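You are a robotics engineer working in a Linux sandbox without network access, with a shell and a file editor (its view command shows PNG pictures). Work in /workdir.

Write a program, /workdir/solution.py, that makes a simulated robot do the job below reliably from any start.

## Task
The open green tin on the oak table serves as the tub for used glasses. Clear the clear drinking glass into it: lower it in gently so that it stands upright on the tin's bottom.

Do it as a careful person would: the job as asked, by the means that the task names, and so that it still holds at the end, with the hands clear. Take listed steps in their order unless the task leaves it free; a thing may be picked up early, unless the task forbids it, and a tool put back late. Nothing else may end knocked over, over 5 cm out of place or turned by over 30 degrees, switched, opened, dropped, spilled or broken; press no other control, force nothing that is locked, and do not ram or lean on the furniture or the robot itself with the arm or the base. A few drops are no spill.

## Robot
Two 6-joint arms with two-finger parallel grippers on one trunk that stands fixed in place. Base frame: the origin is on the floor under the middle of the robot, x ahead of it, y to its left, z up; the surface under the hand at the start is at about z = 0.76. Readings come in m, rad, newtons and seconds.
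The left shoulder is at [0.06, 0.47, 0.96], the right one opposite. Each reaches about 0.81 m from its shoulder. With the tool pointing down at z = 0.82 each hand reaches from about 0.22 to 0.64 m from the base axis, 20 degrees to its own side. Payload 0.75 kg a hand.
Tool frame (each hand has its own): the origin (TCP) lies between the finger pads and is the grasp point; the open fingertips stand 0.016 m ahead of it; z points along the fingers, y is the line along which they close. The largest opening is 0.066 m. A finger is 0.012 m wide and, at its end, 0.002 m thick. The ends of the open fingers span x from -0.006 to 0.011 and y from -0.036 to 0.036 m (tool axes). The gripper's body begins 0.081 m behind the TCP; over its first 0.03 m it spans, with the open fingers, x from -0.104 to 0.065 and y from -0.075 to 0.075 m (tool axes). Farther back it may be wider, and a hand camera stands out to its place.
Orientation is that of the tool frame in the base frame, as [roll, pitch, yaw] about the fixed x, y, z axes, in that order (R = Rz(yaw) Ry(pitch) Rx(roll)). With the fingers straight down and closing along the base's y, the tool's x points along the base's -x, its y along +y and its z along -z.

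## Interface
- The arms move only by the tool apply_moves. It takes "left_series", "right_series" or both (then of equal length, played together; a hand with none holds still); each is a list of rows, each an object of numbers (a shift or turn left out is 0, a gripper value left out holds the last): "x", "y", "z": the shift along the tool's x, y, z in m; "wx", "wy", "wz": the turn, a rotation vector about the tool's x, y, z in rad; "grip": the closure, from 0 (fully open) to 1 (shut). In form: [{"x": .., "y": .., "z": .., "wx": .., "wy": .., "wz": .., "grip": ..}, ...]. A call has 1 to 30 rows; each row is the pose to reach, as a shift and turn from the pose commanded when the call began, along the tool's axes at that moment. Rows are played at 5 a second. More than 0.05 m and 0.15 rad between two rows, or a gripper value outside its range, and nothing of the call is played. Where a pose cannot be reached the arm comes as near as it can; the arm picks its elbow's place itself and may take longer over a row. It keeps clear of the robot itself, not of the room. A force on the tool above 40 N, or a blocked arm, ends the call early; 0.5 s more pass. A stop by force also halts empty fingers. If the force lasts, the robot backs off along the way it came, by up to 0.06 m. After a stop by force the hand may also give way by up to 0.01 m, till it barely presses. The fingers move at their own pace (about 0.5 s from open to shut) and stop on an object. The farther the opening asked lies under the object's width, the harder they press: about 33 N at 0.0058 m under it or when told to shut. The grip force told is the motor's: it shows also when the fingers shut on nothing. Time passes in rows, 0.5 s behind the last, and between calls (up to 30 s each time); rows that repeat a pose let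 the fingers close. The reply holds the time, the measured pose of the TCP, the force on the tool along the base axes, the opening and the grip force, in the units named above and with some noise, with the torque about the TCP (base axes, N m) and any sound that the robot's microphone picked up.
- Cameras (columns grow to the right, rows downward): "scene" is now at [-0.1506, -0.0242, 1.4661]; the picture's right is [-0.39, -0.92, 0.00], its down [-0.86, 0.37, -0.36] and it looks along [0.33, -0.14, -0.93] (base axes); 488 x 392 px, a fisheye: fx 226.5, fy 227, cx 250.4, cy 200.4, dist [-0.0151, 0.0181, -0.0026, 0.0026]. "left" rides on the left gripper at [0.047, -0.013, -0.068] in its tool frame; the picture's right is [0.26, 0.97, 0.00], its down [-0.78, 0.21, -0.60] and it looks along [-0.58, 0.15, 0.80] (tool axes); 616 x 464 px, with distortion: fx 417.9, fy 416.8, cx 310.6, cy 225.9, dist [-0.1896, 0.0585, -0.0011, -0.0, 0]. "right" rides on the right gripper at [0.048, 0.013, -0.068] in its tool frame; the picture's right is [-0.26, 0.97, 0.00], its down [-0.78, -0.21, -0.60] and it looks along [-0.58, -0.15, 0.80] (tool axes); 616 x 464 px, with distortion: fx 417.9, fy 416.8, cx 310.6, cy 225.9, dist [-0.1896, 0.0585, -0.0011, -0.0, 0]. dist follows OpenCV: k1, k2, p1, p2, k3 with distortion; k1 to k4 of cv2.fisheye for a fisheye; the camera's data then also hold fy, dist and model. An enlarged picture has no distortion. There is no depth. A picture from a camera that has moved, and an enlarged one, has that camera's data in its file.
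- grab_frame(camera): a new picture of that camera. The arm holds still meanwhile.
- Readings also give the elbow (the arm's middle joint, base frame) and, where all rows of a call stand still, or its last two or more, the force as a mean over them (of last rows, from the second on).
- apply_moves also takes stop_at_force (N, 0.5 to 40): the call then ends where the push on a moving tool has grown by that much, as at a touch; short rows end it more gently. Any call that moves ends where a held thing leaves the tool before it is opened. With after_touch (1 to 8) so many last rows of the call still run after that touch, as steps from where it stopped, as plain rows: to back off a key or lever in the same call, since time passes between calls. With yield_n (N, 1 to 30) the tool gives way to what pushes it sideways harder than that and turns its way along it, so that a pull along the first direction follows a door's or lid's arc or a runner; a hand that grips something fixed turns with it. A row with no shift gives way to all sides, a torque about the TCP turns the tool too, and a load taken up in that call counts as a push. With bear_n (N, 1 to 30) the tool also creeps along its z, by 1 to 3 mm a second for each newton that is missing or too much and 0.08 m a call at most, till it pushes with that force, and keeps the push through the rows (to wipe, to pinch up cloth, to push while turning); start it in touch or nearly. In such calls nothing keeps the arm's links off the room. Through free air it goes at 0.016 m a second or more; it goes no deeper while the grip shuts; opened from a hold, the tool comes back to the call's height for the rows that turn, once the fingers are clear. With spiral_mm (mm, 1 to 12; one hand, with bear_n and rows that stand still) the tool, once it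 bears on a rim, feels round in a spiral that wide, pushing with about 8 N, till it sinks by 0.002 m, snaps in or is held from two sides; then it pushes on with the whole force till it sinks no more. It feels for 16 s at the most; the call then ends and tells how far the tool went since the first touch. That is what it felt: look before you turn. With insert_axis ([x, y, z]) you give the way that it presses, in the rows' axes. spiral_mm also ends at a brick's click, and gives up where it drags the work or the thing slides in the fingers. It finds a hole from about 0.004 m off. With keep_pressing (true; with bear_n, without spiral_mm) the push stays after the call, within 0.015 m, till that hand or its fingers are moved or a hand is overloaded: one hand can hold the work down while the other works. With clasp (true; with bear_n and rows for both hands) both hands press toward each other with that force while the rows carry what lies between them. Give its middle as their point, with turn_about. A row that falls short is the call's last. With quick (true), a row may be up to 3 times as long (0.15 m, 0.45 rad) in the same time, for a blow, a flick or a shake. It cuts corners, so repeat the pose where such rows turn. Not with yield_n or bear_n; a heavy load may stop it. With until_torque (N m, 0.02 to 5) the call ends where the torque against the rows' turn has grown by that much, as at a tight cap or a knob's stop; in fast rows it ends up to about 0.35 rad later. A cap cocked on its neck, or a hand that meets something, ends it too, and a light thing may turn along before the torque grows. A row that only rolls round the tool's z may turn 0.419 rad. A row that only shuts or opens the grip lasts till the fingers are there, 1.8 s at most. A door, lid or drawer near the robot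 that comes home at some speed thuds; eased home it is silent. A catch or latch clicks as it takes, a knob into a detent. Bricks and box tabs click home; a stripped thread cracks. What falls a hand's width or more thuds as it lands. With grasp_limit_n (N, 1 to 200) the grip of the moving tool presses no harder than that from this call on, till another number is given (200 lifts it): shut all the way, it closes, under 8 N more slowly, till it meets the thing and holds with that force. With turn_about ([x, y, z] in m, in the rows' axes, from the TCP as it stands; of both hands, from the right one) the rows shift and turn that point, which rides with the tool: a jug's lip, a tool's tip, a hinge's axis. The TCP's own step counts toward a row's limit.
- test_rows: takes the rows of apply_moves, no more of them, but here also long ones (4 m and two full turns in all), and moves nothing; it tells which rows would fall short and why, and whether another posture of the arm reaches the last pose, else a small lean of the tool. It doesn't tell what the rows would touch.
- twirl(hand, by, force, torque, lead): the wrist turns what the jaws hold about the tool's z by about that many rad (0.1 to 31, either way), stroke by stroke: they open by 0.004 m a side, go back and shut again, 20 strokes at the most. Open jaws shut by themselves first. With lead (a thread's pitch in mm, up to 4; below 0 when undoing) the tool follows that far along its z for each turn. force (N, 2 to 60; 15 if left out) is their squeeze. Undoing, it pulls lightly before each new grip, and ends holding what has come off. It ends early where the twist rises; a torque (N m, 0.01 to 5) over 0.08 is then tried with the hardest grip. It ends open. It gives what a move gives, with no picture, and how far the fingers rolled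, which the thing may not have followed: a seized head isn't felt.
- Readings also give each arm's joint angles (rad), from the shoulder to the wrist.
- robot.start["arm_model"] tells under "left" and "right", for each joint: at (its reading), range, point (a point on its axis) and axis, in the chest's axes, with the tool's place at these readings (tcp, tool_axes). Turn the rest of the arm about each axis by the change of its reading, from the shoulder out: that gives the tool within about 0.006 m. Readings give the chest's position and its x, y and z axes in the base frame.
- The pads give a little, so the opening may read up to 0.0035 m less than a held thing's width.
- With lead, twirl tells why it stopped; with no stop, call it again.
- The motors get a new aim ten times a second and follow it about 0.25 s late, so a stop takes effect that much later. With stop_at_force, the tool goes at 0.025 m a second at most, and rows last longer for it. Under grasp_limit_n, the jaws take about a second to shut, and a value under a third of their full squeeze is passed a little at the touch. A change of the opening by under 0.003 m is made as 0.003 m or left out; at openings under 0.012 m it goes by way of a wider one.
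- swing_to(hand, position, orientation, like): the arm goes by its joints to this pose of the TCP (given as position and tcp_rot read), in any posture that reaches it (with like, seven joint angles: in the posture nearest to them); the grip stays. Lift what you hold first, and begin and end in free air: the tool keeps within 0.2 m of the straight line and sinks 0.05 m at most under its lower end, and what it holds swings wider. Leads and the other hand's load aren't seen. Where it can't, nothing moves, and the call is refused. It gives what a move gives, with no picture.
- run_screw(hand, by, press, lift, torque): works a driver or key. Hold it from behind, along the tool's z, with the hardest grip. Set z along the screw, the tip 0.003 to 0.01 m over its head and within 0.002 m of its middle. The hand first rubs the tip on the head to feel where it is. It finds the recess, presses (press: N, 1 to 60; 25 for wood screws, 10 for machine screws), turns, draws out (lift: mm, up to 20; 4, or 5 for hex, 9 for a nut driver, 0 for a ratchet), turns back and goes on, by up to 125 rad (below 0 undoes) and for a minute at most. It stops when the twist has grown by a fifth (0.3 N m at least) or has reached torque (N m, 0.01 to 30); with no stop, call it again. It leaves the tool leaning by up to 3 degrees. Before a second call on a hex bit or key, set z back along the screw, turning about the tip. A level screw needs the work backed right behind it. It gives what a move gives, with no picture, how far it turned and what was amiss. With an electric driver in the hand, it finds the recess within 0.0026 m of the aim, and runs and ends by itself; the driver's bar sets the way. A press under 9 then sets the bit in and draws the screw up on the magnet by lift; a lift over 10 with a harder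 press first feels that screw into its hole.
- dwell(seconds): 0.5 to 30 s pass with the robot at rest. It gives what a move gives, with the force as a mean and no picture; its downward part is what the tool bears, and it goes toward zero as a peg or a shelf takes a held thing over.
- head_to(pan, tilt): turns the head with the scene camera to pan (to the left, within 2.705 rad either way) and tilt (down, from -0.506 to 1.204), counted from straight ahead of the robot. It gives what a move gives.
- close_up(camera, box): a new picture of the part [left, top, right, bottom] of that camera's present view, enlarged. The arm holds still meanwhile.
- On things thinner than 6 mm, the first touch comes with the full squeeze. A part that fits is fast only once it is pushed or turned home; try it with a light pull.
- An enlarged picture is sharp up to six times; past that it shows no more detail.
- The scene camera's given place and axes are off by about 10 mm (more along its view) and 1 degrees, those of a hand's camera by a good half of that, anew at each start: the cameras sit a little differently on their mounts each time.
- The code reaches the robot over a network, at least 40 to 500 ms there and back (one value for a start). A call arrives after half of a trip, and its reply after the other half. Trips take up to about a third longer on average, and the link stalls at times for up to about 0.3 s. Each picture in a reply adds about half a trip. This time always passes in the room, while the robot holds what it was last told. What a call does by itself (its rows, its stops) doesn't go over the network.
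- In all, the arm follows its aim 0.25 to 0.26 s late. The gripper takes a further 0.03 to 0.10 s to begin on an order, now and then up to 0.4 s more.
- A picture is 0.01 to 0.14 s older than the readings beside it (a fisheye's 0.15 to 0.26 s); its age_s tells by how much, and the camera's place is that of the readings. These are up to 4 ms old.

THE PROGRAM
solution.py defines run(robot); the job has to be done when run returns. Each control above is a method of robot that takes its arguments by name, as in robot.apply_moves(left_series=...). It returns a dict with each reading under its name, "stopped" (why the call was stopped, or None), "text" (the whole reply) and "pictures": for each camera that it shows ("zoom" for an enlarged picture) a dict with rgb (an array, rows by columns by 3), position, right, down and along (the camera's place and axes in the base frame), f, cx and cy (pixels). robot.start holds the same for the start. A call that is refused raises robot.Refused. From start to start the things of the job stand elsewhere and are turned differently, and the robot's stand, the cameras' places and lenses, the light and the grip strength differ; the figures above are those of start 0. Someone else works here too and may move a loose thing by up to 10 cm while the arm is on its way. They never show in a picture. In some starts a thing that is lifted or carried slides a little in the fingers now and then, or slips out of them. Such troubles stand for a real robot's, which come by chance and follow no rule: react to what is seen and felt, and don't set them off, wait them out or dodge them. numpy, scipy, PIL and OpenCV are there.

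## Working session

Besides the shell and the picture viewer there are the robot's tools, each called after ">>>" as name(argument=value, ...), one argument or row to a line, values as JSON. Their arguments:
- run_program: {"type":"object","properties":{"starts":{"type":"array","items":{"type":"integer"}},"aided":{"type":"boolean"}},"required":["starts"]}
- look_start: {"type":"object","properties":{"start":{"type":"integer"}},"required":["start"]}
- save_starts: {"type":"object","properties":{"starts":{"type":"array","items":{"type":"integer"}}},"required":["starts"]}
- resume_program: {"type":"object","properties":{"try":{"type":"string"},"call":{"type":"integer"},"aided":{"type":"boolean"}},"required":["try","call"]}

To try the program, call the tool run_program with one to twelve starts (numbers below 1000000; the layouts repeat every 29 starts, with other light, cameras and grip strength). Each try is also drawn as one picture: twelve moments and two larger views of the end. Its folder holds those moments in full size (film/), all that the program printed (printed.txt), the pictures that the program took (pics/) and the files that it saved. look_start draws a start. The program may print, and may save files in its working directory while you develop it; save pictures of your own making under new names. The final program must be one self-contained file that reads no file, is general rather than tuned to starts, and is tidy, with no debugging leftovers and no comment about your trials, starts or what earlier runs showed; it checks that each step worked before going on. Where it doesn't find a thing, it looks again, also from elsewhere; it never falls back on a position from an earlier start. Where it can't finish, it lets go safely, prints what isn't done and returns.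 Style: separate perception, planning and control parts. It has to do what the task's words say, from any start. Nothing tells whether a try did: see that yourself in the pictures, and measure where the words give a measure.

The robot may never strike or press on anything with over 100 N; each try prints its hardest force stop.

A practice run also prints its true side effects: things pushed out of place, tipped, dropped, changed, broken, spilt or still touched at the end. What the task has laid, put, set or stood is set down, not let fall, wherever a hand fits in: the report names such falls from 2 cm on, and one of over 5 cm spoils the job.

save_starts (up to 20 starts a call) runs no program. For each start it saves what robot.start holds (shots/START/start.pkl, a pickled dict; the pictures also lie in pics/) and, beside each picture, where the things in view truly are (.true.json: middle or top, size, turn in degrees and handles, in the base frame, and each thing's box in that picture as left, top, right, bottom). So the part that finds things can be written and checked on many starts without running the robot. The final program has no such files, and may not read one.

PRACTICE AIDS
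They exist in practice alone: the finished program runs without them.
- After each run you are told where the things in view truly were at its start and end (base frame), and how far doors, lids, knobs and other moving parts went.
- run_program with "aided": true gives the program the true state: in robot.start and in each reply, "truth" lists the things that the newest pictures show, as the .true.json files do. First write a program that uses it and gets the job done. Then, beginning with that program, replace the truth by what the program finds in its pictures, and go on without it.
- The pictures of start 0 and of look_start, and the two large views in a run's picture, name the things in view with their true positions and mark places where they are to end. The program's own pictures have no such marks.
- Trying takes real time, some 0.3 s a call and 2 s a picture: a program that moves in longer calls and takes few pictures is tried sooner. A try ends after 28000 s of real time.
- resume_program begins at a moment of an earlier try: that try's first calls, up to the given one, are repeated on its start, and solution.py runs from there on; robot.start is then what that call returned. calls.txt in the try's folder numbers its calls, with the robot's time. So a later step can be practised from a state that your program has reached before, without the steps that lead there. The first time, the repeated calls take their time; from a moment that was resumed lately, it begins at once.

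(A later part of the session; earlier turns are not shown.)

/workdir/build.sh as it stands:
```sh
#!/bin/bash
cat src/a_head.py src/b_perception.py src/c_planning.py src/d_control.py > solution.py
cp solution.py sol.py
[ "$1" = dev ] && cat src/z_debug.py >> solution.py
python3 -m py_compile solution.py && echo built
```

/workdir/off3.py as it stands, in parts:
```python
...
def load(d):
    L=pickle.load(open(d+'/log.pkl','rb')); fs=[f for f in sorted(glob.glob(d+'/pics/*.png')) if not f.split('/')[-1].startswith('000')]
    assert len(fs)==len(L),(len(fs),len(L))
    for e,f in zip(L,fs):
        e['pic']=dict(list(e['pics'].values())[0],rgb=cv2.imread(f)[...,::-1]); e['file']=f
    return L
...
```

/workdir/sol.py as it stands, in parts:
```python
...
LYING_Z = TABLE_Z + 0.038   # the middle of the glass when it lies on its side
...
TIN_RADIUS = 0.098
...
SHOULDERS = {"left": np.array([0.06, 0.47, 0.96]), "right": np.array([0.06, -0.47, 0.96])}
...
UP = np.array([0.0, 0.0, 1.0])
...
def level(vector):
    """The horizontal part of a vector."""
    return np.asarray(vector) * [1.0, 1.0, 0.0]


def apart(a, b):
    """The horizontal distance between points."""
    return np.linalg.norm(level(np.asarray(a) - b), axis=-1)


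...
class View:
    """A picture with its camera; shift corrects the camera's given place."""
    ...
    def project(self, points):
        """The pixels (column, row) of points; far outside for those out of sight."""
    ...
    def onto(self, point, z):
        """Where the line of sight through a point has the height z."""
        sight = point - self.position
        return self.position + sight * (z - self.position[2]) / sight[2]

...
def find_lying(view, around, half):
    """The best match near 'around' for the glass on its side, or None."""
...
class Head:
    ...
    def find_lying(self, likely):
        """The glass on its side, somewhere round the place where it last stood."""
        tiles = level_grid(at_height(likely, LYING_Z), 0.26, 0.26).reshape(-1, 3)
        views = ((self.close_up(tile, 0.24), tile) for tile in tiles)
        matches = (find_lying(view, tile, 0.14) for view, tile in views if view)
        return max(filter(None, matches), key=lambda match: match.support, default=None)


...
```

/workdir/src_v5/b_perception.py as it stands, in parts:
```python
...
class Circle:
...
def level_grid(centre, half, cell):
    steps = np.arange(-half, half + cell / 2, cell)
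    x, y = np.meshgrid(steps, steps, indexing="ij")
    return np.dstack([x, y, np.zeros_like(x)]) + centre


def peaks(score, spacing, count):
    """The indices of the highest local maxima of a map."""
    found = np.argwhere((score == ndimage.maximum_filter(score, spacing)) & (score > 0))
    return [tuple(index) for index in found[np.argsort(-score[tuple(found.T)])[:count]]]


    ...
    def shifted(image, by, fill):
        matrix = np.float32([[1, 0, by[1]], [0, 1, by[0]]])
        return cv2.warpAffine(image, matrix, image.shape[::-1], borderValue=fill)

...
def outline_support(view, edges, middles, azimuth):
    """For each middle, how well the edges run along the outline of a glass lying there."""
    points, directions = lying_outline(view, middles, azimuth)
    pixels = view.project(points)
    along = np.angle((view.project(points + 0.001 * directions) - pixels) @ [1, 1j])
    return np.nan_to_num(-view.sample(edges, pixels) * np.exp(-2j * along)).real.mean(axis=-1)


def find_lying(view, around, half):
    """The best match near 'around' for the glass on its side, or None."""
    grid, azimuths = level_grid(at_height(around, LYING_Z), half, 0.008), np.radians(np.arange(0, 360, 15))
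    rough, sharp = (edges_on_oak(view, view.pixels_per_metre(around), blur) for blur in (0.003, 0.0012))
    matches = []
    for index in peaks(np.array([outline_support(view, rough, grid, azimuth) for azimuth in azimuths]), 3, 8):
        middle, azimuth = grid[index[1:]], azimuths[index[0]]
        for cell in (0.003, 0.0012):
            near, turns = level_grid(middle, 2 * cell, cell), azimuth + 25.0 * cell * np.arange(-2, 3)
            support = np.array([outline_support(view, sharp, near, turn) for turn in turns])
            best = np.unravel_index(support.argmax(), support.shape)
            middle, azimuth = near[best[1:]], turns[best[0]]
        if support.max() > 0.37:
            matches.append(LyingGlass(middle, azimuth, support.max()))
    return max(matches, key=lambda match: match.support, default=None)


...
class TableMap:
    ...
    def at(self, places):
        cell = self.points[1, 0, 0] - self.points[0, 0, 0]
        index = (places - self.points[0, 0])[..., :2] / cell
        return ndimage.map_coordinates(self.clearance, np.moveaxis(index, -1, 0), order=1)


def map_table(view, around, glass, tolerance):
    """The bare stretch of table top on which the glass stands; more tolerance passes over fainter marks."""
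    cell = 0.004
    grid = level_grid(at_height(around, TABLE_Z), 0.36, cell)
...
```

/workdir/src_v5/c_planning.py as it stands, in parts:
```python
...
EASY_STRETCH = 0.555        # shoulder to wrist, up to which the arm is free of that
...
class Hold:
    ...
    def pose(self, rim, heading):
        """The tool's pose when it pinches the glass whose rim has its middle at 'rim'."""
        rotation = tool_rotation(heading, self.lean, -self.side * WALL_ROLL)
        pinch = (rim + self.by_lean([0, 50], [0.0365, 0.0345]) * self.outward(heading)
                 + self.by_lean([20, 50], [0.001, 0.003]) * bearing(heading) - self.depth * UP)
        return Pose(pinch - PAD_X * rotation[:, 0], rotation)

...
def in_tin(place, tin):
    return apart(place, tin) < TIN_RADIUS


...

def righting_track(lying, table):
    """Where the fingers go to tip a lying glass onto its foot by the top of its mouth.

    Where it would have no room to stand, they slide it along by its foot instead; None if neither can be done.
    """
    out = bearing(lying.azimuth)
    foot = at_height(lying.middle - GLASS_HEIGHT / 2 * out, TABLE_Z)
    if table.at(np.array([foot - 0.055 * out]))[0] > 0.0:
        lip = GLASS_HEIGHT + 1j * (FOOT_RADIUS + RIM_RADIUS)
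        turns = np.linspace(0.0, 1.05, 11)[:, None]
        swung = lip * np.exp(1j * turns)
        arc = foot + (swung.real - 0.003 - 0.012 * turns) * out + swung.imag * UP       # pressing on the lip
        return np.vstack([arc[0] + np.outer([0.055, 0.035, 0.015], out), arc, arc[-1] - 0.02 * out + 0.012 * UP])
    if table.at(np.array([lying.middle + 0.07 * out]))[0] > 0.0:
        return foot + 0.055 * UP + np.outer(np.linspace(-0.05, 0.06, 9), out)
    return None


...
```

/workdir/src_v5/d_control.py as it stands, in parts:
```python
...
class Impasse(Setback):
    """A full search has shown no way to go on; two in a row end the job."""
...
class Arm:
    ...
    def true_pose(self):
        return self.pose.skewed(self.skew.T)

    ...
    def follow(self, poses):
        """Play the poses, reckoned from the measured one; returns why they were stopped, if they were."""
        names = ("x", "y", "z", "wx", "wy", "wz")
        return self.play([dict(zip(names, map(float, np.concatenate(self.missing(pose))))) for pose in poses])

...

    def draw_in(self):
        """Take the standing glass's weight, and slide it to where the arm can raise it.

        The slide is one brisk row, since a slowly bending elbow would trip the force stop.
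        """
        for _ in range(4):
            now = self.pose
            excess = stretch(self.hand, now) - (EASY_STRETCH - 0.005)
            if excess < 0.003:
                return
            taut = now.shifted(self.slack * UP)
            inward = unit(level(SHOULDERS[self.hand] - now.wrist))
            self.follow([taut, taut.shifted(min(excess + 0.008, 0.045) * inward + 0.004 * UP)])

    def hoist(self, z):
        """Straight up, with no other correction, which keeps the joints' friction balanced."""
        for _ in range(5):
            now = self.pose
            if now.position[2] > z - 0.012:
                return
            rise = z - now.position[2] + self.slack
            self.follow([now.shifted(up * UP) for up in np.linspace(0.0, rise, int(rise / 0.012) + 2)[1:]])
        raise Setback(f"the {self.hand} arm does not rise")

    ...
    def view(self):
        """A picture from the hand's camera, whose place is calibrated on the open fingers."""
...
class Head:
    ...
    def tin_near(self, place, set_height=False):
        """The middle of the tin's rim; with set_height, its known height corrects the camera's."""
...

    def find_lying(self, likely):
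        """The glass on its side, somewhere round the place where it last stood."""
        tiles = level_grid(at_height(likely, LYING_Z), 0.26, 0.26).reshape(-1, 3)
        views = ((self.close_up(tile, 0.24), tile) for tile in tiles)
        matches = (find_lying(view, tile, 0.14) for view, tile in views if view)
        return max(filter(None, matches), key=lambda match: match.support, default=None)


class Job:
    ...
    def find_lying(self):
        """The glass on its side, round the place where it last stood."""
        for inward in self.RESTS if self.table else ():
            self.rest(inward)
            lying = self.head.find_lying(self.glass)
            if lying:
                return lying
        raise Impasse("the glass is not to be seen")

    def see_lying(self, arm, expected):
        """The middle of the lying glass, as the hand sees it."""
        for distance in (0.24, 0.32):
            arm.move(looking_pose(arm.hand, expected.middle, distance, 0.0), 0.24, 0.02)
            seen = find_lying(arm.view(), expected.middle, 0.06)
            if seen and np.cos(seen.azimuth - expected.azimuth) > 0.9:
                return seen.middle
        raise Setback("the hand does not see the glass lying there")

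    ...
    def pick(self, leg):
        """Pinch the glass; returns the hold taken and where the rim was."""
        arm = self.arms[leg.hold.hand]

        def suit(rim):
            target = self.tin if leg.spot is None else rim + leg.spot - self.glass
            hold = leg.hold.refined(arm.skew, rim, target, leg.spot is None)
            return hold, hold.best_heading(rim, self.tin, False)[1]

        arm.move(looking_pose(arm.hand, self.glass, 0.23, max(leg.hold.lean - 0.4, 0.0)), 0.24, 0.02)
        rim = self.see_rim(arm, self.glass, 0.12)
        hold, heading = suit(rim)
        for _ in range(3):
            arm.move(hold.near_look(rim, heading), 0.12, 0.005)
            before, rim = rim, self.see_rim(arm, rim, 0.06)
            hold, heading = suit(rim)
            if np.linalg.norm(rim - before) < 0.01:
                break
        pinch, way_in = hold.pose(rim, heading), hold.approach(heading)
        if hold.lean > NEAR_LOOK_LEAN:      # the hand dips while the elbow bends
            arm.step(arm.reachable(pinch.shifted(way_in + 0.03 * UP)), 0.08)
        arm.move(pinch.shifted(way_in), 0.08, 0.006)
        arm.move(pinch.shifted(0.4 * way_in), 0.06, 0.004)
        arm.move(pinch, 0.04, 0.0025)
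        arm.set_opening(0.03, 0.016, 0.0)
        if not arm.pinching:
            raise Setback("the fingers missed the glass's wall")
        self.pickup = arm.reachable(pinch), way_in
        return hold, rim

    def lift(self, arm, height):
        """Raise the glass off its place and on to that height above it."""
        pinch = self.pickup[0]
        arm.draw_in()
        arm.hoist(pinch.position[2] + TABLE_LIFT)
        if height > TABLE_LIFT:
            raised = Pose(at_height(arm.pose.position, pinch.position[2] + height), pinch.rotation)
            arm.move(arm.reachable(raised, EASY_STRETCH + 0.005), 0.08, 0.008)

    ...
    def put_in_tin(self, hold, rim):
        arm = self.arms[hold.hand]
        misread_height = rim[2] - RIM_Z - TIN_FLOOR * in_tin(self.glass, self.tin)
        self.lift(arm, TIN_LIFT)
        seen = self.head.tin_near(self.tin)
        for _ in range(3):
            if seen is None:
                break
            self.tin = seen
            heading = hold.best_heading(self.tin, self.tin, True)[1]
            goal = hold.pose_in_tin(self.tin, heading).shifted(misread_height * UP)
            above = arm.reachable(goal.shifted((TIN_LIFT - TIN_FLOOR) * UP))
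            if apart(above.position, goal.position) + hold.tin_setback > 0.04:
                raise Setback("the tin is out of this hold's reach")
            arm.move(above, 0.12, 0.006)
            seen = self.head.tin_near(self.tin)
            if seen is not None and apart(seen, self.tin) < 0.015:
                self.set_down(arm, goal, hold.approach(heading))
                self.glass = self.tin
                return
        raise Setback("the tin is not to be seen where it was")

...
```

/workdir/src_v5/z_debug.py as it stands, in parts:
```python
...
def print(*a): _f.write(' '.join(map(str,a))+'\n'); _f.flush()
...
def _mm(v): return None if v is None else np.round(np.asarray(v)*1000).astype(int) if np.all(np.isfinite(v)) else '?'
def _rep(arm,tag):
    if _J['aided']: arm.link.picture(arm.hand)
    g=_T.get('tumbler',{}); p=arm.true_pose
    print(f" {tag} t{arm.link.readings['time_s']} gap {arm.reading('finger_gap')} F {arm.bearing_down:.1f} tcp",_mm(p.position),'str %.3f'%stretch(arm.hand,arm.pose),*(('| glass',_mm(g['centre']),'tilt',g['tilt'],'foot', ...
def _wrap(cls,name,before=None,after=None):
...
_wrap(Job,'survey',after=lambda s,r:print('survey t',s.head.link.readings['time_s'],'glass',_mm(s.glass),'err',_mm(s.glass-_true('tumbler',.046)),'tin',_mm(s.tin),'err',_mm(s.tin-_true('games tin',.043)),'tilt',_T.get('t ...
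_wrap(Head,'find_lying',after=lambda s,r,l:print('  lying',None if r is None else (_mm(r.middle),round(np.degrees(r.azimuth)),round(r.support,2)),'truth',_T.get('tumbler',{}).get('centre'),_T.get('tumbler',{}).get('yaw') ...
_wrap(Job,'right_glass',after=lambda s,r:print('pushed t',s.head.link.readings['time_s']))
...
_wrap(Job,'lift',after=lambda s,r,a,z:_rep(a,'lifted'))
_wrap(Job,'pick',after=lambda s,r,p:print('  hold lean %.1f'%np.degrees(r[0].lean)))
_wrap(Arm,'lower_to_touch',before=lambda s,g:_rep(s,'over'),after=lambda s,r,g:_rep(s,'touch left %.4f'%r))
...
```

View /workdir/runs/036_start363/film.png

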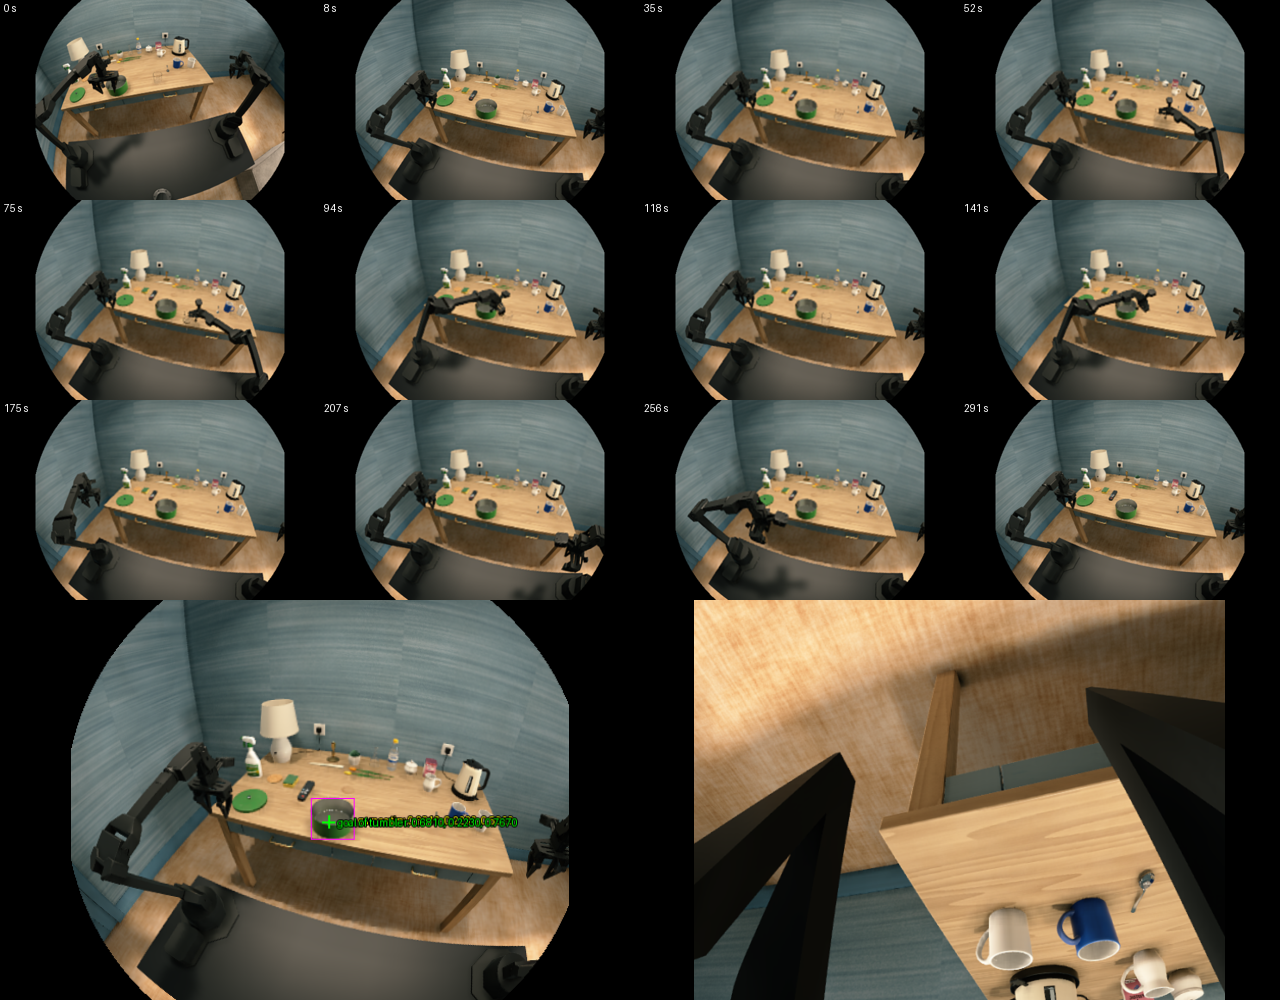

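```bash
cd /workdir && for d in runs/0[23]*_start*; do s=${d##*start}; m=$((s%29)); if [ -f $d/log.pkl ] && { [ $m = 2 ] || [ $m = 14 ] || [ $m = 15 ]; }; then echo "$d L$m $(grep -c ^plan $d/out.txt) $(grep ^plan $d/out.txt | tail -n +2 | tr '\n' ';')"; fi; done; cat tab.py | head -40
```

```text
runs/022_start2 L2 3 plan right 52.5 -1 [621  48 760] left;plan left 40.0 -1 None left;
runs/022_start31 L2 4 plan right 52.5 -1 [621  39 760] left;plan right 40.0 -1 [621  20 760] left;plan left 45.0 1 None left;
runs/022_start43 L14 3 plan right 42.5 -1 [619  28 760] left;plan left 37.5 1 None left;
runs/022_start44 L15 3 plan right 42.5 -1 [616  24 760] left;plan left 42.5 1 None left;
runs/022_start60 L2 3 plan right 47.5 -1 [614  32 760] left;plan left 42.5 -1 None left;
runs/022_start73 L15 11 plan right 37.5 -1 [ 622 -180  760] left;plan right 37.5 -1 [ 622 -179  760] left;plan right 37.5 -1 [ 622 -179  760] left;plan right 37.5 -1 [ 622 -179  760] left;plan right 37.5 -1 [ 622 -179  760] left;plan right 37.5 -1 [ 622 -179  760] left;plan right 37.5 -1 [ 622 -179  760] left;plan right 37.5 -1 [ 622 -179  760] left;plan right 55.0 -1 [714 -55 760] left;plan right 37.5 -1 [ 622 -179  760] left;
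runs/023_start1000 L14 3 plan right 42.5 -1 [619  28 760] left;plan left 37.5 1 None left;
runs/023_start1001 L15 3 plan right 45.0 -1 [617  36 760] left;plan left 42.5 1 None left;
runs/023_start1029 L14 3 plan right 40.0 -1 [612  30 760] left;plan left 40.0 1 None left;
runs/023_start1046 L2 5 plan right 47.5 -1 [616  32 760] left;plan right 40.0 -1 [616  25 760] left;plan left 47.5 -1 None left;plan left 35.0 -1 None left;
runs/023_start73 L15 4 plan right 42.5 -1 [615  32 760] left;plan left 40.0 1 None left;plan left 32.5 -1 None left;
runs/025_start205 L2 4 plan right 47.5 -1 [611  28 760] left;plan right 52.5 -1 [613  29 760] left;plan left 42.5 -1 None left;
runs/030_start14 L14 4 plan right 42.5 -1 [614  32 760] left;plan right 45.0 -1 [614  41 760] left;plan left 35.0 1 None left;
runs/030_start15 L15 5 plan right 42.5 -1 [617  26 760] left;plan right 42.5 -1 [617  26 760] left;plan right 42.5 -1 [618  27 760] left;plan left 42.5 1 None left;
runs/030_start2 L2 5 plan right 52.5 -1 [621  40 760] left;plan right 52.5 -1 [621  40 760] left;plan right 57.5 -1 [622  43 760] left;plan left 40.0 -1 None left;
import pickle, json, glob, os
for i in sorted(int(x) for x in os.listdir('shots')):
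    s=pickle.load(open(f'shots/{i}/start.pkl','rb'))
    th={}
    for c in ['scene','left','right']:
        for t in json.load(open(f'shots/{i}/pics/000_{c}.true.json'))['things']:
            th[t['name']]=t
    g=th.get('tumbler',{}); t=th.get('games tin',{})
    print(i,'G',g.get('centre'),g.get('size'),g.get('yaw'),g.get('foot_top_z'),'T',t.get('centre'),t.get('size'),'L',s['left_position'],'R',s['right_position'],s['head pan, tilt'], [n for n in th if 'remote' not in n and n not in('tumbler','games tin')])
```

```bash
cd /workdir && for d in 023_start1000 023_start1001 030_start2 030_start15; do echo == $d; cat runs/$d/out.txt | cut -c1-170 | grep -v locate | tail -22; done; grep -h "lift" runs/023_start1001/moves.txt | cut -c1-150
```

```text
== 023_start1000
plan right 42.5 -1 [619  28 760] left
 preclose t39.0 gap 0.0659 F 3.9 tcp [ 670 -175  840] str 0.549 | glass [ 656 -142  806] tilt 0 foot 0.76 intool [28 32 25]
 closed t41.9 gap 0.0065 F 3.9 tcp [ 672 -176  840] str 0.549 | glass [ 655 -138  807] tilt 2 foot 0.76 intool [28 39 23]
  hold lean 42.5
 lifted t45.0 gap 0.0057 F -12.8 tcp [ 665 -179  872] str 0.556 | glass [ 649 -139  842] tilt 6 foot 0.791 intool [24 41 23]
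 over t52.1 gap 0.0057 F 2.1 tcp [625 -13 877] str 0.583 | glass [605  30 850] tilt 13 foot 0.793 intool [23 44 23]
 touch left -0.0006 t70.5 gap 0.0054 F 7.5 tcp [628 -13 839] str 0.584 | glass [608  31 813] tilt 14 foot 0.755 intool [21 45 23]
 released t77.3 gap 0.0416 F -9.5 tcp [594 -22 880] str 0.563 | glass [614  43 806] tilt 0 foot 0.76 intool [23 41 89]
survey t 86.6 glass [616  46 852] err [2 3 0] tin [682 243 845] err [1 8 0] tilt 0
plan left 37.5 1 None left
 preclose t107.9 gap 0.0659 F 4.3 tcp [629  87 840] str 0.570 | glass [614  43 806] tilt 0 foot 0.76 intool [ 29 -43  26]
 closed t110.5 gap 0.0057 F 5.6 tcp [630  88 841] str 0.571 | glass [615  44 807] tilt 1 foot 0.76 intool [ 29 -43  25]
  hold lean 37.5
 lifted t117.0 gap 0.0051 F -13.0 tcp [599 109 965] str 0.558 | glass [586  65 932] tilt 3 foot 0.884 intool [ 27 -43  26]
  tin_near err [-1  6  0]
  tin_near err [1 7 0]
 over t123.3 gap 0.0051 F 0.2 tcp [676 275 967] str 0.550 | glass [664 233 930] tilt 2 foot 0.882 intool [ 28 -40  29]
 touch left 0.0041 t148.2 gap 0.0051 F 6.8 tcp [674 273 847] str 0.525 | glass [660 229 812] tilt 3 foot 0.764 intool [ 28 -43  28]
 released t154.9 gap 0.0421 F -8.6 tcp [646 280 904] str 0.508 | glass [656 232 810] tilt 0 foot 0.764 intool [ 43 -38  89]
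survey t 163.0 glass [662 240 852] err [ 6  8 -4] tin [682 242 845] err [1 7 0] tilt 0
Done: the glass stands upright in the tin.
fmax 38 END [0.656, 0.232, 0.81] 0 [0.681, 0.235, 0.802]
== 023_start1001
plan right 45.0 -1 [617  36 760] left
 preclose t33.9 gap 0.066 F 3.5 tcp [ 683 -181  846] str 0.552 | glass [ 675 -151  806] tilt 0 foot 0.76 intool [28 27 32]
 closed t36.2 gap 0.0069 F 3.1 tcp [ 683 -182  846] str 0.553 | glass [ 675 -151  807] tilt 1 foot 0.759 intool [27 28 31]
  hold lean 40.0
 lifted t39.5 gap 0.0059 F -11.1 tcp [ 668 -191  881] str 0.549 | glass [ 660 -160  843] tilt 2 foot 0.795 intool [25 30 32]
 over t46.0 gap 0.0059 F 1.9 tcp [626 -17 880] str 0.584 | glass [617  15 842] tilt 8 foot 0.79 intool [25 29 32]
 touch left 0.0023 t57.2 gap 0.0059 F 6.9 tcp [629 -17 848] str 0.584 | glass [620  15 810] tilt 8 foot 0.759 intool [25 29 33]
 released t63.0 gap 0.0422 F -8.2 tcp [605 -28 898] str 0.567 | glass [624  18 806] tilt 0 foot 0.76 intool [39 26 93]
survey t 71.1 glass [623  39 852] err [-1 21  0] tin [683 241 845] err [ 2 18  0] tilt 0
plan left 42.5 1 None left
 preclose t89.1 gap 0.066 F 3.2 tcp [637  54 846] str 0.574 | glass [624  18 806] tilt 0 foot 0.76 intool [ 32 -35  30]
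 closed t91.6 gap 0.0073 F 3.6 tcp [638  54 846] str 0.575 | glass [620  18 808] tilt 3 foot 0.759 intool [ 34 -36  25]
  hold lean 42.5
 lifted t97.5 gap 0.0073 F -11.3 tcp [609  82 974] str 0.556 | glass [592  45 937] tilt 4 foot 0.887 intool [ 32 -37  25]
  tin_near err [ 2 18  0]
  tin_near err [ 2 17  0]
 over t105.0 gap 0.0073 F 2.6 tcp [677 274 974] str 0.534 | glass [655 238 934] tilt 5 foot 0.883 intool [ 35 -38  26]
 touch left -0.0006 t128.6 gap 0.0069 F 9.5 tcp [678 276 850] str 0.512 | glass [656 236 814] tilt 8 foot 0.761 intool [ 33 -42  24]
 released t134.5 gap 0.0419 F -8.9 tcp [647 284 896] str 0.491 | glass [651 239 810] tilt 0 foot 0.764 intool [ 44 -33  80]
survey t 141.7 glass [658 259 852] err [ 7 20 -4] tin [683 242 845] err [ 2 18  0] tilt 0
Done: the glass stands upright in the tin.
fmax 33 END [0.651, 0.239, 0.81] 0 [0.681, 0.224, 0.802]
== 030_start2
plan right 57.5 -1 [622  43 760] left
 preclose t47.8 gap 0.066 F 3.5 tcp [ 749 -130  856] str 0.586 | glass [ 740 -111  806] tilt 0 foot 0.76 intool [48 15 20]
 closed t49.4 gap 0.0088 F 5.7 tcp [ 747 -125  858] str 0.586 | glass [ 744 -116  807] tilt 3 foot 0.759 intool [47  4 21]
  hold lean 57.5
 lifted t52.4 gap 0.0041 F -18.0 tcp [ 706 -152  895] str 0.541 | glass [ 718 -137  846] tilt 8 foot 0.795 intool [36  6 37]
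 over t57.3 gap 0.0041 F 2.9 tcp [634  16 895] str 0.581 | glass [621  34 848] tilt 5 foot 0.797 intool [39 18 30]
 touch left 0.0006 t67.2 gap 0.0041 F 9.3 tcp [635  16 856] str 0.580 | glass [623  34 809] tilt 5 foot 0.758 intool [39 17 30]
 released t72.0 gap 0.0418 F -10.8 tcp [613  -5 899] str 0.552 | glass [623  37 806] tilt 0 foot 0.76 intool [60 14 82]
survey t 79.4 glass [629  54 852] err [ 6 17  0] tin [687 209 845] err [ 4 20  0] tilt 0
plan left 40.0 -1 None left
 preclose t94.2 gap 0.066 F 3.9 tcp [604  23 846] str 0.570 | glass [623  37 806] tilt 0 foot 0.76 intool [26 20 32]
 closed t96.0 gap 0.0069 F 4.7 tcp [604  23 845] str 0.571 | glass [622  34 808] tilt 3 foot 0.759 intool [23 18 31]
  hold lean 42.5
 lifted t100.9 gap 0.0068 F -12.8 tcp [573  43 971] str 0.556 | glass [594  57 934] tilt 3 foot 0.885 intool [23 22 32]
  tin_near err [ 4 20  0]
  tin_near err [ 4 20  0]
 over t106.7 gap 0.0062 F -10.1 tcp [659 190 974] str 0.547 | glass [673 208 939] tilt 7 foot 0.888 intool [20 19 31]
 touch left -0.0008 t127.4 gap 0.006 F 8.0 tcp [659 189 849] str 0.525 | glass [673 202 814] tilt 8 foot 0.762 intool [19 14 32]
 released t132.1 gap 0.0416 F -9.1 tcp [634 201 902] str 0.503 | glass [665 196 810] tilt 0 foot 0.764 intool [39 -2 89]
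survey t 138.7 glass [674 217 852] err [ 9 21 -4] tin [687 209 845] err [ 4 20  0] tilt 0
Done: the glass stands upright in the tin.
fmax 37 END [0.665, 0.196, 0.81] 0 [0.683, 0.189, 0.802]
== 030_start15
plan right 42.5 -1 [618  27 760] left
 preclose t47.8 gap 0.066 F 3.9 tcp [ 690 -255  844] str 0.537 | glass [ 677 -227  806] tilt 0 foot 0.76 intool [26 27 31]
 closed t49.9 gap 0.0069 F 4.7 tcp [ 691 -256  844] str 0.538 | glass [ 676 -224  808] tilt 3 foot 0.759 intool [25 32 29]
  hold lean 37.5
 lifted t52.2 gap 0.0069 F -11.7 tcp [ 687 -257  881] str 0.546 | glass [ 670 -226  845] tilt 4 foot 0.796 intool [26 31 30]
 over t60.8 gap 0.0069 F -0.2 tcp [623 -17 886] str 0.585 | glass [612  14 850] tilt 7 foot 0.798 intool [24 29 30]
 touch left 0.0017 t72.5 gap 0.0069 F 8.0 tcp [624 -14 845] str 0.586 | glass [612  17 810] tilt 7 foot 0.758 intool [24 29 30]
 released t78.0 gap 0.0419 F -7.8 tcp [602 -26 897] str 0.569 | glass [614  17 806] tilt 0 foot 0.76 intool [41 25 89]
survey t 85.5 glass [617  31 852] err [ 3 14  0] tin [683 240 845] err [ 2 17  0] tilt 0
plan left 42.5 1 None left
 preclose t101.1 gap 0.066 F 3.7 tcp [628  54 845] str 0.575 | glass [614  17 806] tilt 0 foot 0.76 intool [ 30 -35  30]
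 closed t103.2 gap 0.0064 F 4.0 tcp [628  54 844] str 0.576 | glass [611  19 808] tilt 3 foot 0.759 intool [ 31 -35  25]
  hold lean 40.0
 lifted t108.4 gap 0.0062 F -12.1 tcp [597  81 970] str 0.557 | glass [583  45 933] tilt 3 foot 0.884 intool [ 29 -35  28]
  tin_near err [-2 15  0]
  tin_near err [ 3 17  0]
 over t117.2 gap 0.0062 F -10.0 tcp [674 271 969] str 0.543 | glass [655 236 931] tilt 3 foot 0.882 intool [ 31 -36  28]
 touch left 0.0021 t138.4 gap 0.0057 F 7.1 tcp [677 272 851] str 0.521 | glass [659 234 813] tilt 5 foot 0.763 intool [ 30 -38  30]
 released t143.9 gap 0.0419 F -8.9 tcp [649 281 905] str 0.502 | glass [659 238 810] tilt 0 foot 0.764 intool [ 44 -27  91]
survey t 150.5 glass [667 256 852] err [ 8 18 -4] tin [684 240 845] err [ 3 17  0] tilt 0
Done: the glass stands upright in the tin.
fmax 33 END [0.659, 0.238, 0.81] 0 [0.681, 0.223, 0.802]
38.0 right lift str 0.547 cmd r -9 z 41 pos [ 670 -190  851] Fr 27.5 Fz -7.8 |F| 28.6 Fb -10.0 gap 0.0063 gf 31.3 
39.5 right lift str 0.549 cmd r 0 z 37 pos [ 668 -191  881] Fr 0.6 Fz -11.1 |F| 11.1 Fb -11.1 gap 0.0059 gf 31.3 
43.6 right lift str 0.586 cmd r 54 z 11 pos [632 -16 923] Fr -31.1 Fz -3.5 |F| 31.4 Fb 1.3 gap 0.0059 gf 31.2 
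45.0 right lift str 0.584 cmd r -5 z -37 pos [627 -16 891] Fr 4.9 Fz 3.4 |F| 5.9 Fb 2.8 gap 0.0059 gf 30.9 
46.0 right lift str 0.584 cmd r -0 z -6 pos [626 -17 880] Fr -26.2 Fz -0.6 |F| 26.2 Fb 1.9 gap 0.0059 gf 31.3 
93.2 left lift str 0.549 cmd r -31 z 42 pos [611  77 852] Fr 28.8 Fz -8.2 |F| 29.9 Fb -10.3 gap 0.0073 gf 31.2 
94.8 left lift str 0.549 cmd r 0 z 37 pos [609  80 882] Fr -0.0 Fz -12.1 |F| 12.1 Fb -12.0 gap 0.0073 gf 31.2 
97.5 left lift str 0.556 cmd r -6 z 90 pos [609  82 974] Fr -1.1 Fz -12.1 |F| 12.2 Fb -11.3 gap 0.0073 gf 31.3 
```

```bash
cd /workdir && cat ly2.py | head -40; cat runs/036_start363/pics/140_zoom.json | head -50; ls runs/036_start363/pics/*zoom.png | wc -l; grep -h "lying" runs/03[124]_*/out.txt | cut -c1-120 | head -40
```

```text
import sys,pickle,glob,json,numpy as np
from PIL import Image
from sol import *
for d in sorted(glob.glob(f'runs/{sys.argv[1]}_*')):
    L=pickle.load(open(d+'/log.pkl','rb'))
    pics=sorted(glob.glob(d+'/pics/*.png'),key=lambda p:int(p.split('/')[-1].split('_')[0]))
    pics=[p for p in pics if not p.split('/')[-1].startswith('000')]
    n=0;seen=0
    print(d,len(L),len(pics))
    for e,p in zip(L,pics):
        cam=list(e['pics'])[0]
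        if cam in('left','right') and e['truth'].get('tumbler',{}).get('tilt',0)>60 and seen<2:
            seen+=1
            pic=dict(e['pics'][cam],rgb=np.array(Image.open(p).convert('RGB')))
            st=e['st']; pose=Pose(np.array(st[cam+'_position']),Rotation.from_euler('xyz',st[cam+'_tcp_rot']).as_matrix())
            off,cl=camera_offset(View(pic),pose); v=View(pic,pose.rotation@off)
            c=np.array(e['truth']['tumbler']['centre'])
            for sh in ([0,0,0],[0.02,-0.02,0]):
                r=find_lying(v,c+sh,0.06)
                print('  ',p.split('/')[-1],cam,None if r is None else (np.round((r.middle-c)*1000),round(np.degrees(r.azimuth)),round(r.support,2)),e['truth']['tumbler']['yaw'])
{"position": [-0.1121, 0.0251, 1.5099], "right": [0.2556, -0.9668, 0.0], "down": [-0.5959, -0.1575, -0.7874], "along": [0.7613, 0.2013, -0.6164], "f": 538.5, "cx": -105.2, "cy": -9.8, "age_s": 0.22}190
  lying (array([ 330, -220,  798]), 278, np.float64(0.65)) truth [0.336, -0.199, 0.798] 10.0
  lying (array([ 324, -222,  798]), 278, np.float64(0.66)) truth [0.331, -0.2, 0.798] 11.0
  lying (array([ 280, -215,  798]), 197, np.float64(0.76)) truth [0.293, -0.215, 0.798] 106.0
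  lying (array([ 573, -154,  798]), 56, np.float64(0.64)) truth [0.563, -0.146, 0.798] -32.0
  lying (array([ 403, -109,  798]), 154, np.float64(0.81)) truth [0.408, -0.123, 0.798] 67.0
  lying (array([ 403, -108,  798]), 154, np.float64(0.81)) truth [0.409, -0.121, 0.798] 67.0
  lying (array([ 401, -111,  798]), 154, np.float64(0.78)) truth [0.408, -0.125, 0.797] 67.0
  lying (array([ 406, -127,  798]), 180, np.float64(0.85)) truth [0.413, -0.138, 0.798] 93.0
  lying (array([ 407, -118,  798]), 178, np.float64(0.82)) truth [0.414, -0.13, 0.797] 93.0
  lying (array([409, -90, 798]), 178, np.float64(0.84)) truth [0.414, -0.103, 0.798] -138.0
  lying (array([409, -82, 798]), 178, np.float64(0.84)) truth [0.415, -0.094, 0.798] -102.0
  lying (array([407, -85, 798]), 184, np.float64(0.81)) truth [0.416, -0.097, 0.797] -100.0
  lying (array([409, -76, 798]), 183, np.float64(0.83)) truth [0.416, -0.089, 0.798] -93.0
  lying (array([409, -90, 798]), 184, np.float64(0.83)) truth [0.416, -0.101, 0.798] -114.0
  lying (array([409, -85, 798]), 186, np.float64(0.8)) truth [0.416, -0.097, 0.797] -99.0
  lying (array([409, -84, 798]), 184, np.float64(0.8)) truth [0.417, -0.097, 0.797] -99.0
  lying (array([412, -98, 798]), 186, np.float64(0.82)) truth [0.42, -0.11, 0.798] 113.0
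  lying (array([465, -92, 798]), 26, np.float64(0.66)) truth [0.47, -0.081, 0.798] -59.0
  lying (array([ 378, -282,  798]), 266, np.float64(0.55)) truth [0.381, -0.276, 0.798] 23.0
  lying (array([661, 446, 798]), 92, np.float64(0.65)) truth [0.662, 0.446, 0.798] 143.0
  lying (array([ 314, -731,  798]), 207, np.float64(0.59)) truth [0.312, -0.727, 0.798] -138.0
  lying (array([ 514, -115,  798]), 41, np.float64(0.58)) truth [0.519, -0.127, 0.798] 134.0
  lying (array([307, -87, 798]), 171, np.float64(0.68)) truth [0.315, -0.093, 0.798] -116.0
  lying (array([487, -75, 798]), 77, np.float64(0.5)) truth [0.493, -0.063, 0.798] 169.0
  lying (array([ 384, -245,  798]), 321, np.float64(0.64)) truth [0.385, -0.246, 0.798] 51.0
  lying (array([ 283, -258,  798]), 273, np.float64(0.59)) truth [0.288, -0.26, 0.798] -176.0
  lying (array([314, -18, 798]), 116, np.float64(0.49)) truth [0.309, -0.014, 0.797] -160.0
  lying (array([325, -32, 798]), 117, np.float64(0.53)) truth [0.318, -0.028, 0.798] -159.0
  lying (array([325, -32, 798]), 117, np.float64(0.53)) truth [0.318, -0.028, 0.798] -159.0
  lying (array([ 407, -140,  798]), 336, np.float64(0.73)) truth [0.412, -0.137, 0.798] -112.0
  lying (array([ 510, -111,  798]), 29, np.float64(0.67)) truth [0.514, -0.125, 0.798] 116.0
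```

```bash
cd /workdir && cat > ly3.py <<'EOF'
import json,glob,numpy as np
from PIL import Image
from sol import *
d='runs/036_start363/pics'
pics=sorted(glob.glob(d+'/*zoom.png'),key=lambda p:int(p.split('/')[-1].split('_')[0]))
# the last 54 zooms hold the lying searches
for p in pics[-112:]:
    pic=dict(json.load(open(p[:-4]+'.json')),rgb=np.array(Image.open(p).convert('RGB')))
    v=View(pic)
    h,w=pic['rgb'].shape[:2]
    ray=np.array([(w/2-pic['cx'])/pic['f'],(h/2-pic['cy'])/pic['f'],1])@v.axes
    tile=v.onto(v.position+ray,LYING_Z)
    if apart(tile,[0.58,0.05,0])>0.42: continue
    r=find_lying(v,tile,0.14)
    if r: print(p.split('/')[-1],tile.round(2),r.middle.round(3),round(np.degrees(r.azimuth)),round(r.support,3),v.project(r.middle).round())
EOF
time python3 ly3.py
```

```text
223_zoom.png [0.27 0.28 0.8 ] [0.318 0.401 0.798] 315 0.474 [162. 186.]
224_zoom.png [ 0.55 -0.29  0.8 ] [ 0.403 -0.383  0.798] 49 0.422 [365. 377.]
236_zoom.png [0.37 0.4  0.8 ] [0.355 0.437 0.798] 315 0.466 [209. 249.]
265_zoom.png [0.37 0.4  0.8 ] [0.353 0.437 0.798] 313 0.459 [208. 250.]
295_zoom.png [0.37 0.4  0.8 ] [0.312 0.395 0.798] 315 0.375 [224. 287.]
322_zoom.png [0.27 0.28 0.8 ] [0.335 0.417 0.798] 315 0.47 [157. 172.]
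323_zoom.png [ 0.55 -0.29  0.8 ] [ 0.403 -0.383  0.798] 49 0.403 [365. 377.]
real	0m24.109s
user	0m22.072s
sys	0m1.761s
```

```bash
cd /workdir && python3 -c "
from PIL import Image, ImageDraw
d='runs/036_start363/pics/'
out=Image.new('RGB',(1500,500))
for i,(n,p) in enumerate([('223',(162,186)),('224',(365,377)),('236',(209,249))]):
    im=Image.open(d+n+'_zoom.png').convert('RGB'); dr=ImageDraw.Draw(im); dr.ellipse([p[0]-25,p[1]-25,p[0]+25,p[1]+25],outline='red'); im.thumbnail((500,500)); out.paste(im,(500*i,0))
out.save('view/a.png')"
```

```text
(no output)
```

View /workdir/view/a.png

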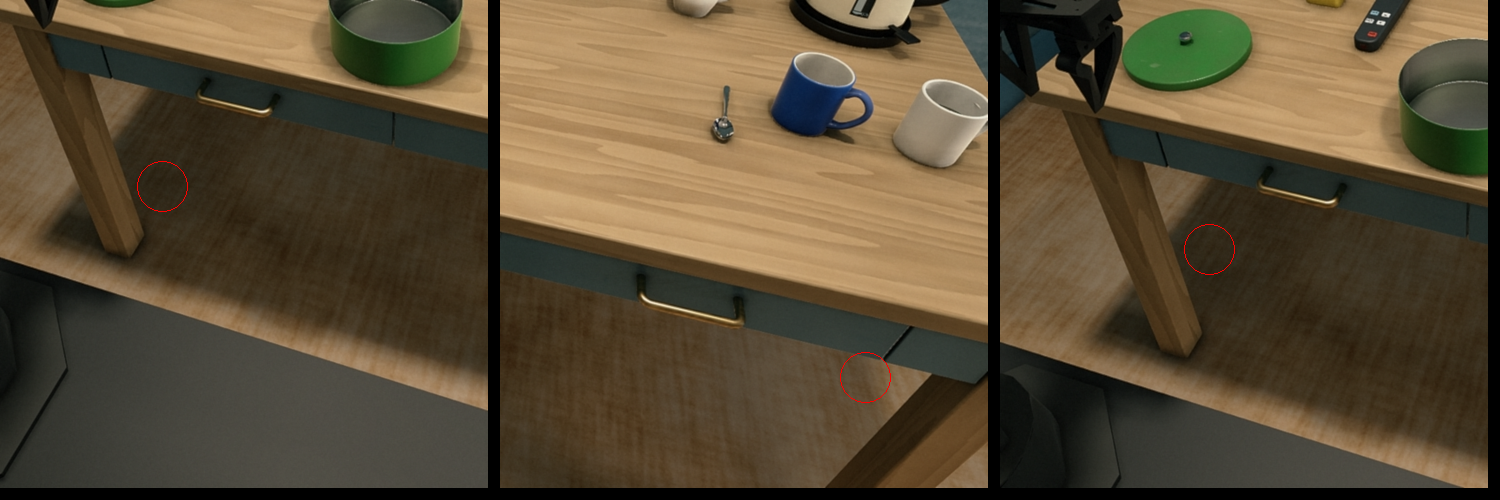

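```bash
cd /workdir && python3 - <<'EOF'
import re
def sub(path, old, new):
    s=open(path).read(); assert s.count(old)==1,(path,old,s.count(old)); open(path,'w').write(s.replace(old,new))
P,C,D='src/b_perception.py','src/c_planning.py','src/d_control.py'

# lying glass: only on the mapped table
sub(P,'''def find_lying(view, around, half):
    """The best match near 'around' for the glass on its side, or None."""
''','''def find_lying(view, around, half, table):
    """The best match near 'around' for the glass on its side on the table, or None."""
''')
sub(P,'''    matches = []
    for index in peaks(np.array([outline_support(view, rough, grid, azimuth) for azimuth in azimuths]), 3, 8):
''','''    scores = np.array([outline_support(view, rough, grid, azimuth) for azimuth in azimuths])
    matches = []
    for index in peaks(scores * table.covers(grid), 3, 8):
''')
sub(P,'''        return ndimage.map_coordinates(self.clearance, np.moveaxis(index, -1, 0), order=1)
''','''        return ndimage.map_coordinates(self.clearance, np.moveaxis(index, -1, 0), order=1)

    def covers(self, places):
        """Whether the places lie on this stretch of table, or just beside it."""
        return replace(self, clearance=ndimage.maximum_filter(self.clearance, 25)).at(places) > 0.0
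''')
sub(D,'''    def find_lying(self, likely):
''','''    def find_lying(self, likely, table):
''')
sub(D,'''find_lying(view, tile, 0.14) for''','''find_lying(view, tile, 0.14, table) for''')
sub(D,'''self.head.find_lying(self.glass)''','''self.head.find_lying(self.glass, self.table)''')
sub(D,'''find_lying(arm.view(), expected.middle, 0.06)''','''find_lying(arm.view(), expected.middle, 0.06, self.table)''')
sub(D,'''        raise Impasse("the glass is not to be seen")''','''        raise Impasse("the glass is not to be seen on the table")''')

# the slide before the lift
sub(C,'''def righting_track(lying, table):
''','''def slide_before_lift(hand, pose, glass, tin, table):
    """The shift of the held glass to where the arm can raise it, back from the table's edge and the tin's wall."""
    shifts = level_grid(np.zeros(3), 0.044, 0.002).reshape(-1, 3)
    shifts = shifts[np.linalg.norm(shifts, axis=1) < 0.045]
    excess = np.linalg.norm(pose.wrist + shifts - SHOULDERS[hand], axis=1) - (EASY_STRETCH - 0.013)
    room = np.abs(apart(glass + shifts, tin) - TIN_RADIUS) - 0.02
    if not in_tin(glass, tin):
        room = np.minimum(room, table.at(glass + shifts))
    cost = np.linalg.norm(shifts, axis=1) + 20.0 * np.maximum(excess, 0.0) + 3.0 * np.maximum(0.055 - room, 0.0)
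    return shifts[cost.argmin()]


def righting_track(lying, table):
''')
s=open(D).read()
a=s.index('    def draw_in(self):'); b=s.index('    def hoist(self, z):')
s=s[:a]+'''    def slide(self, shift):
        """Take the standing glass's weight, and slide it.

        The slide is one brisk row, since a slowly bending elbow would trip the force stop.
        """
        taut = self.pose.shifted(self.slack * UP)
        self.follow([taut, taut.shifted(shift + 0.004 * UP)])

'''+s[b:]
open(D,'w').write(s)
sub(D,'''        arm.draw_in()
''','''        for _ in range(3):
            glass = self.glass + level(arm.true_pose.position - pinch.position)
            shift = slide_before_lift(arm.hand, arm.pose, glass, self.tin, self.table)
            if np.linalg.norm(shift) < 0.011:
                break
            arm.slide(shift)
''')

# tin hidden right after the lift
sub(D,'''        seen = self.head.tin_near(self.tin)
        for _ in range(3):
            if seen is None:
                break
            self.tin = seen
''','''        seen = self.head.tin_near(self.tin)
        if seen is None:        # the arm may hide it from here; it is checked again from above
            seen = self.tin
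        for _ in range(3):
            if seen is None:
                break
            self.tin = seen
''')
sub('src/z_debug.py',"after=lambda s,r,l:print('  lying'","after=lambda s,r,l,t:print('  lying'")
sub('src/z_debug.py',"_wrap(Job,'pick'","_wrap(Arm,'slide',before=lambda s,d:print('  slide',_mm(d),'room %.3f'%_J['job'].table.at(np.array([_J['job'].glass]))[0]),after=lambda s,r,d:_rep(s,'slid'))\n_wrap(Job,'pick'")
EOF
./build.sh dev
```

```text
built
```

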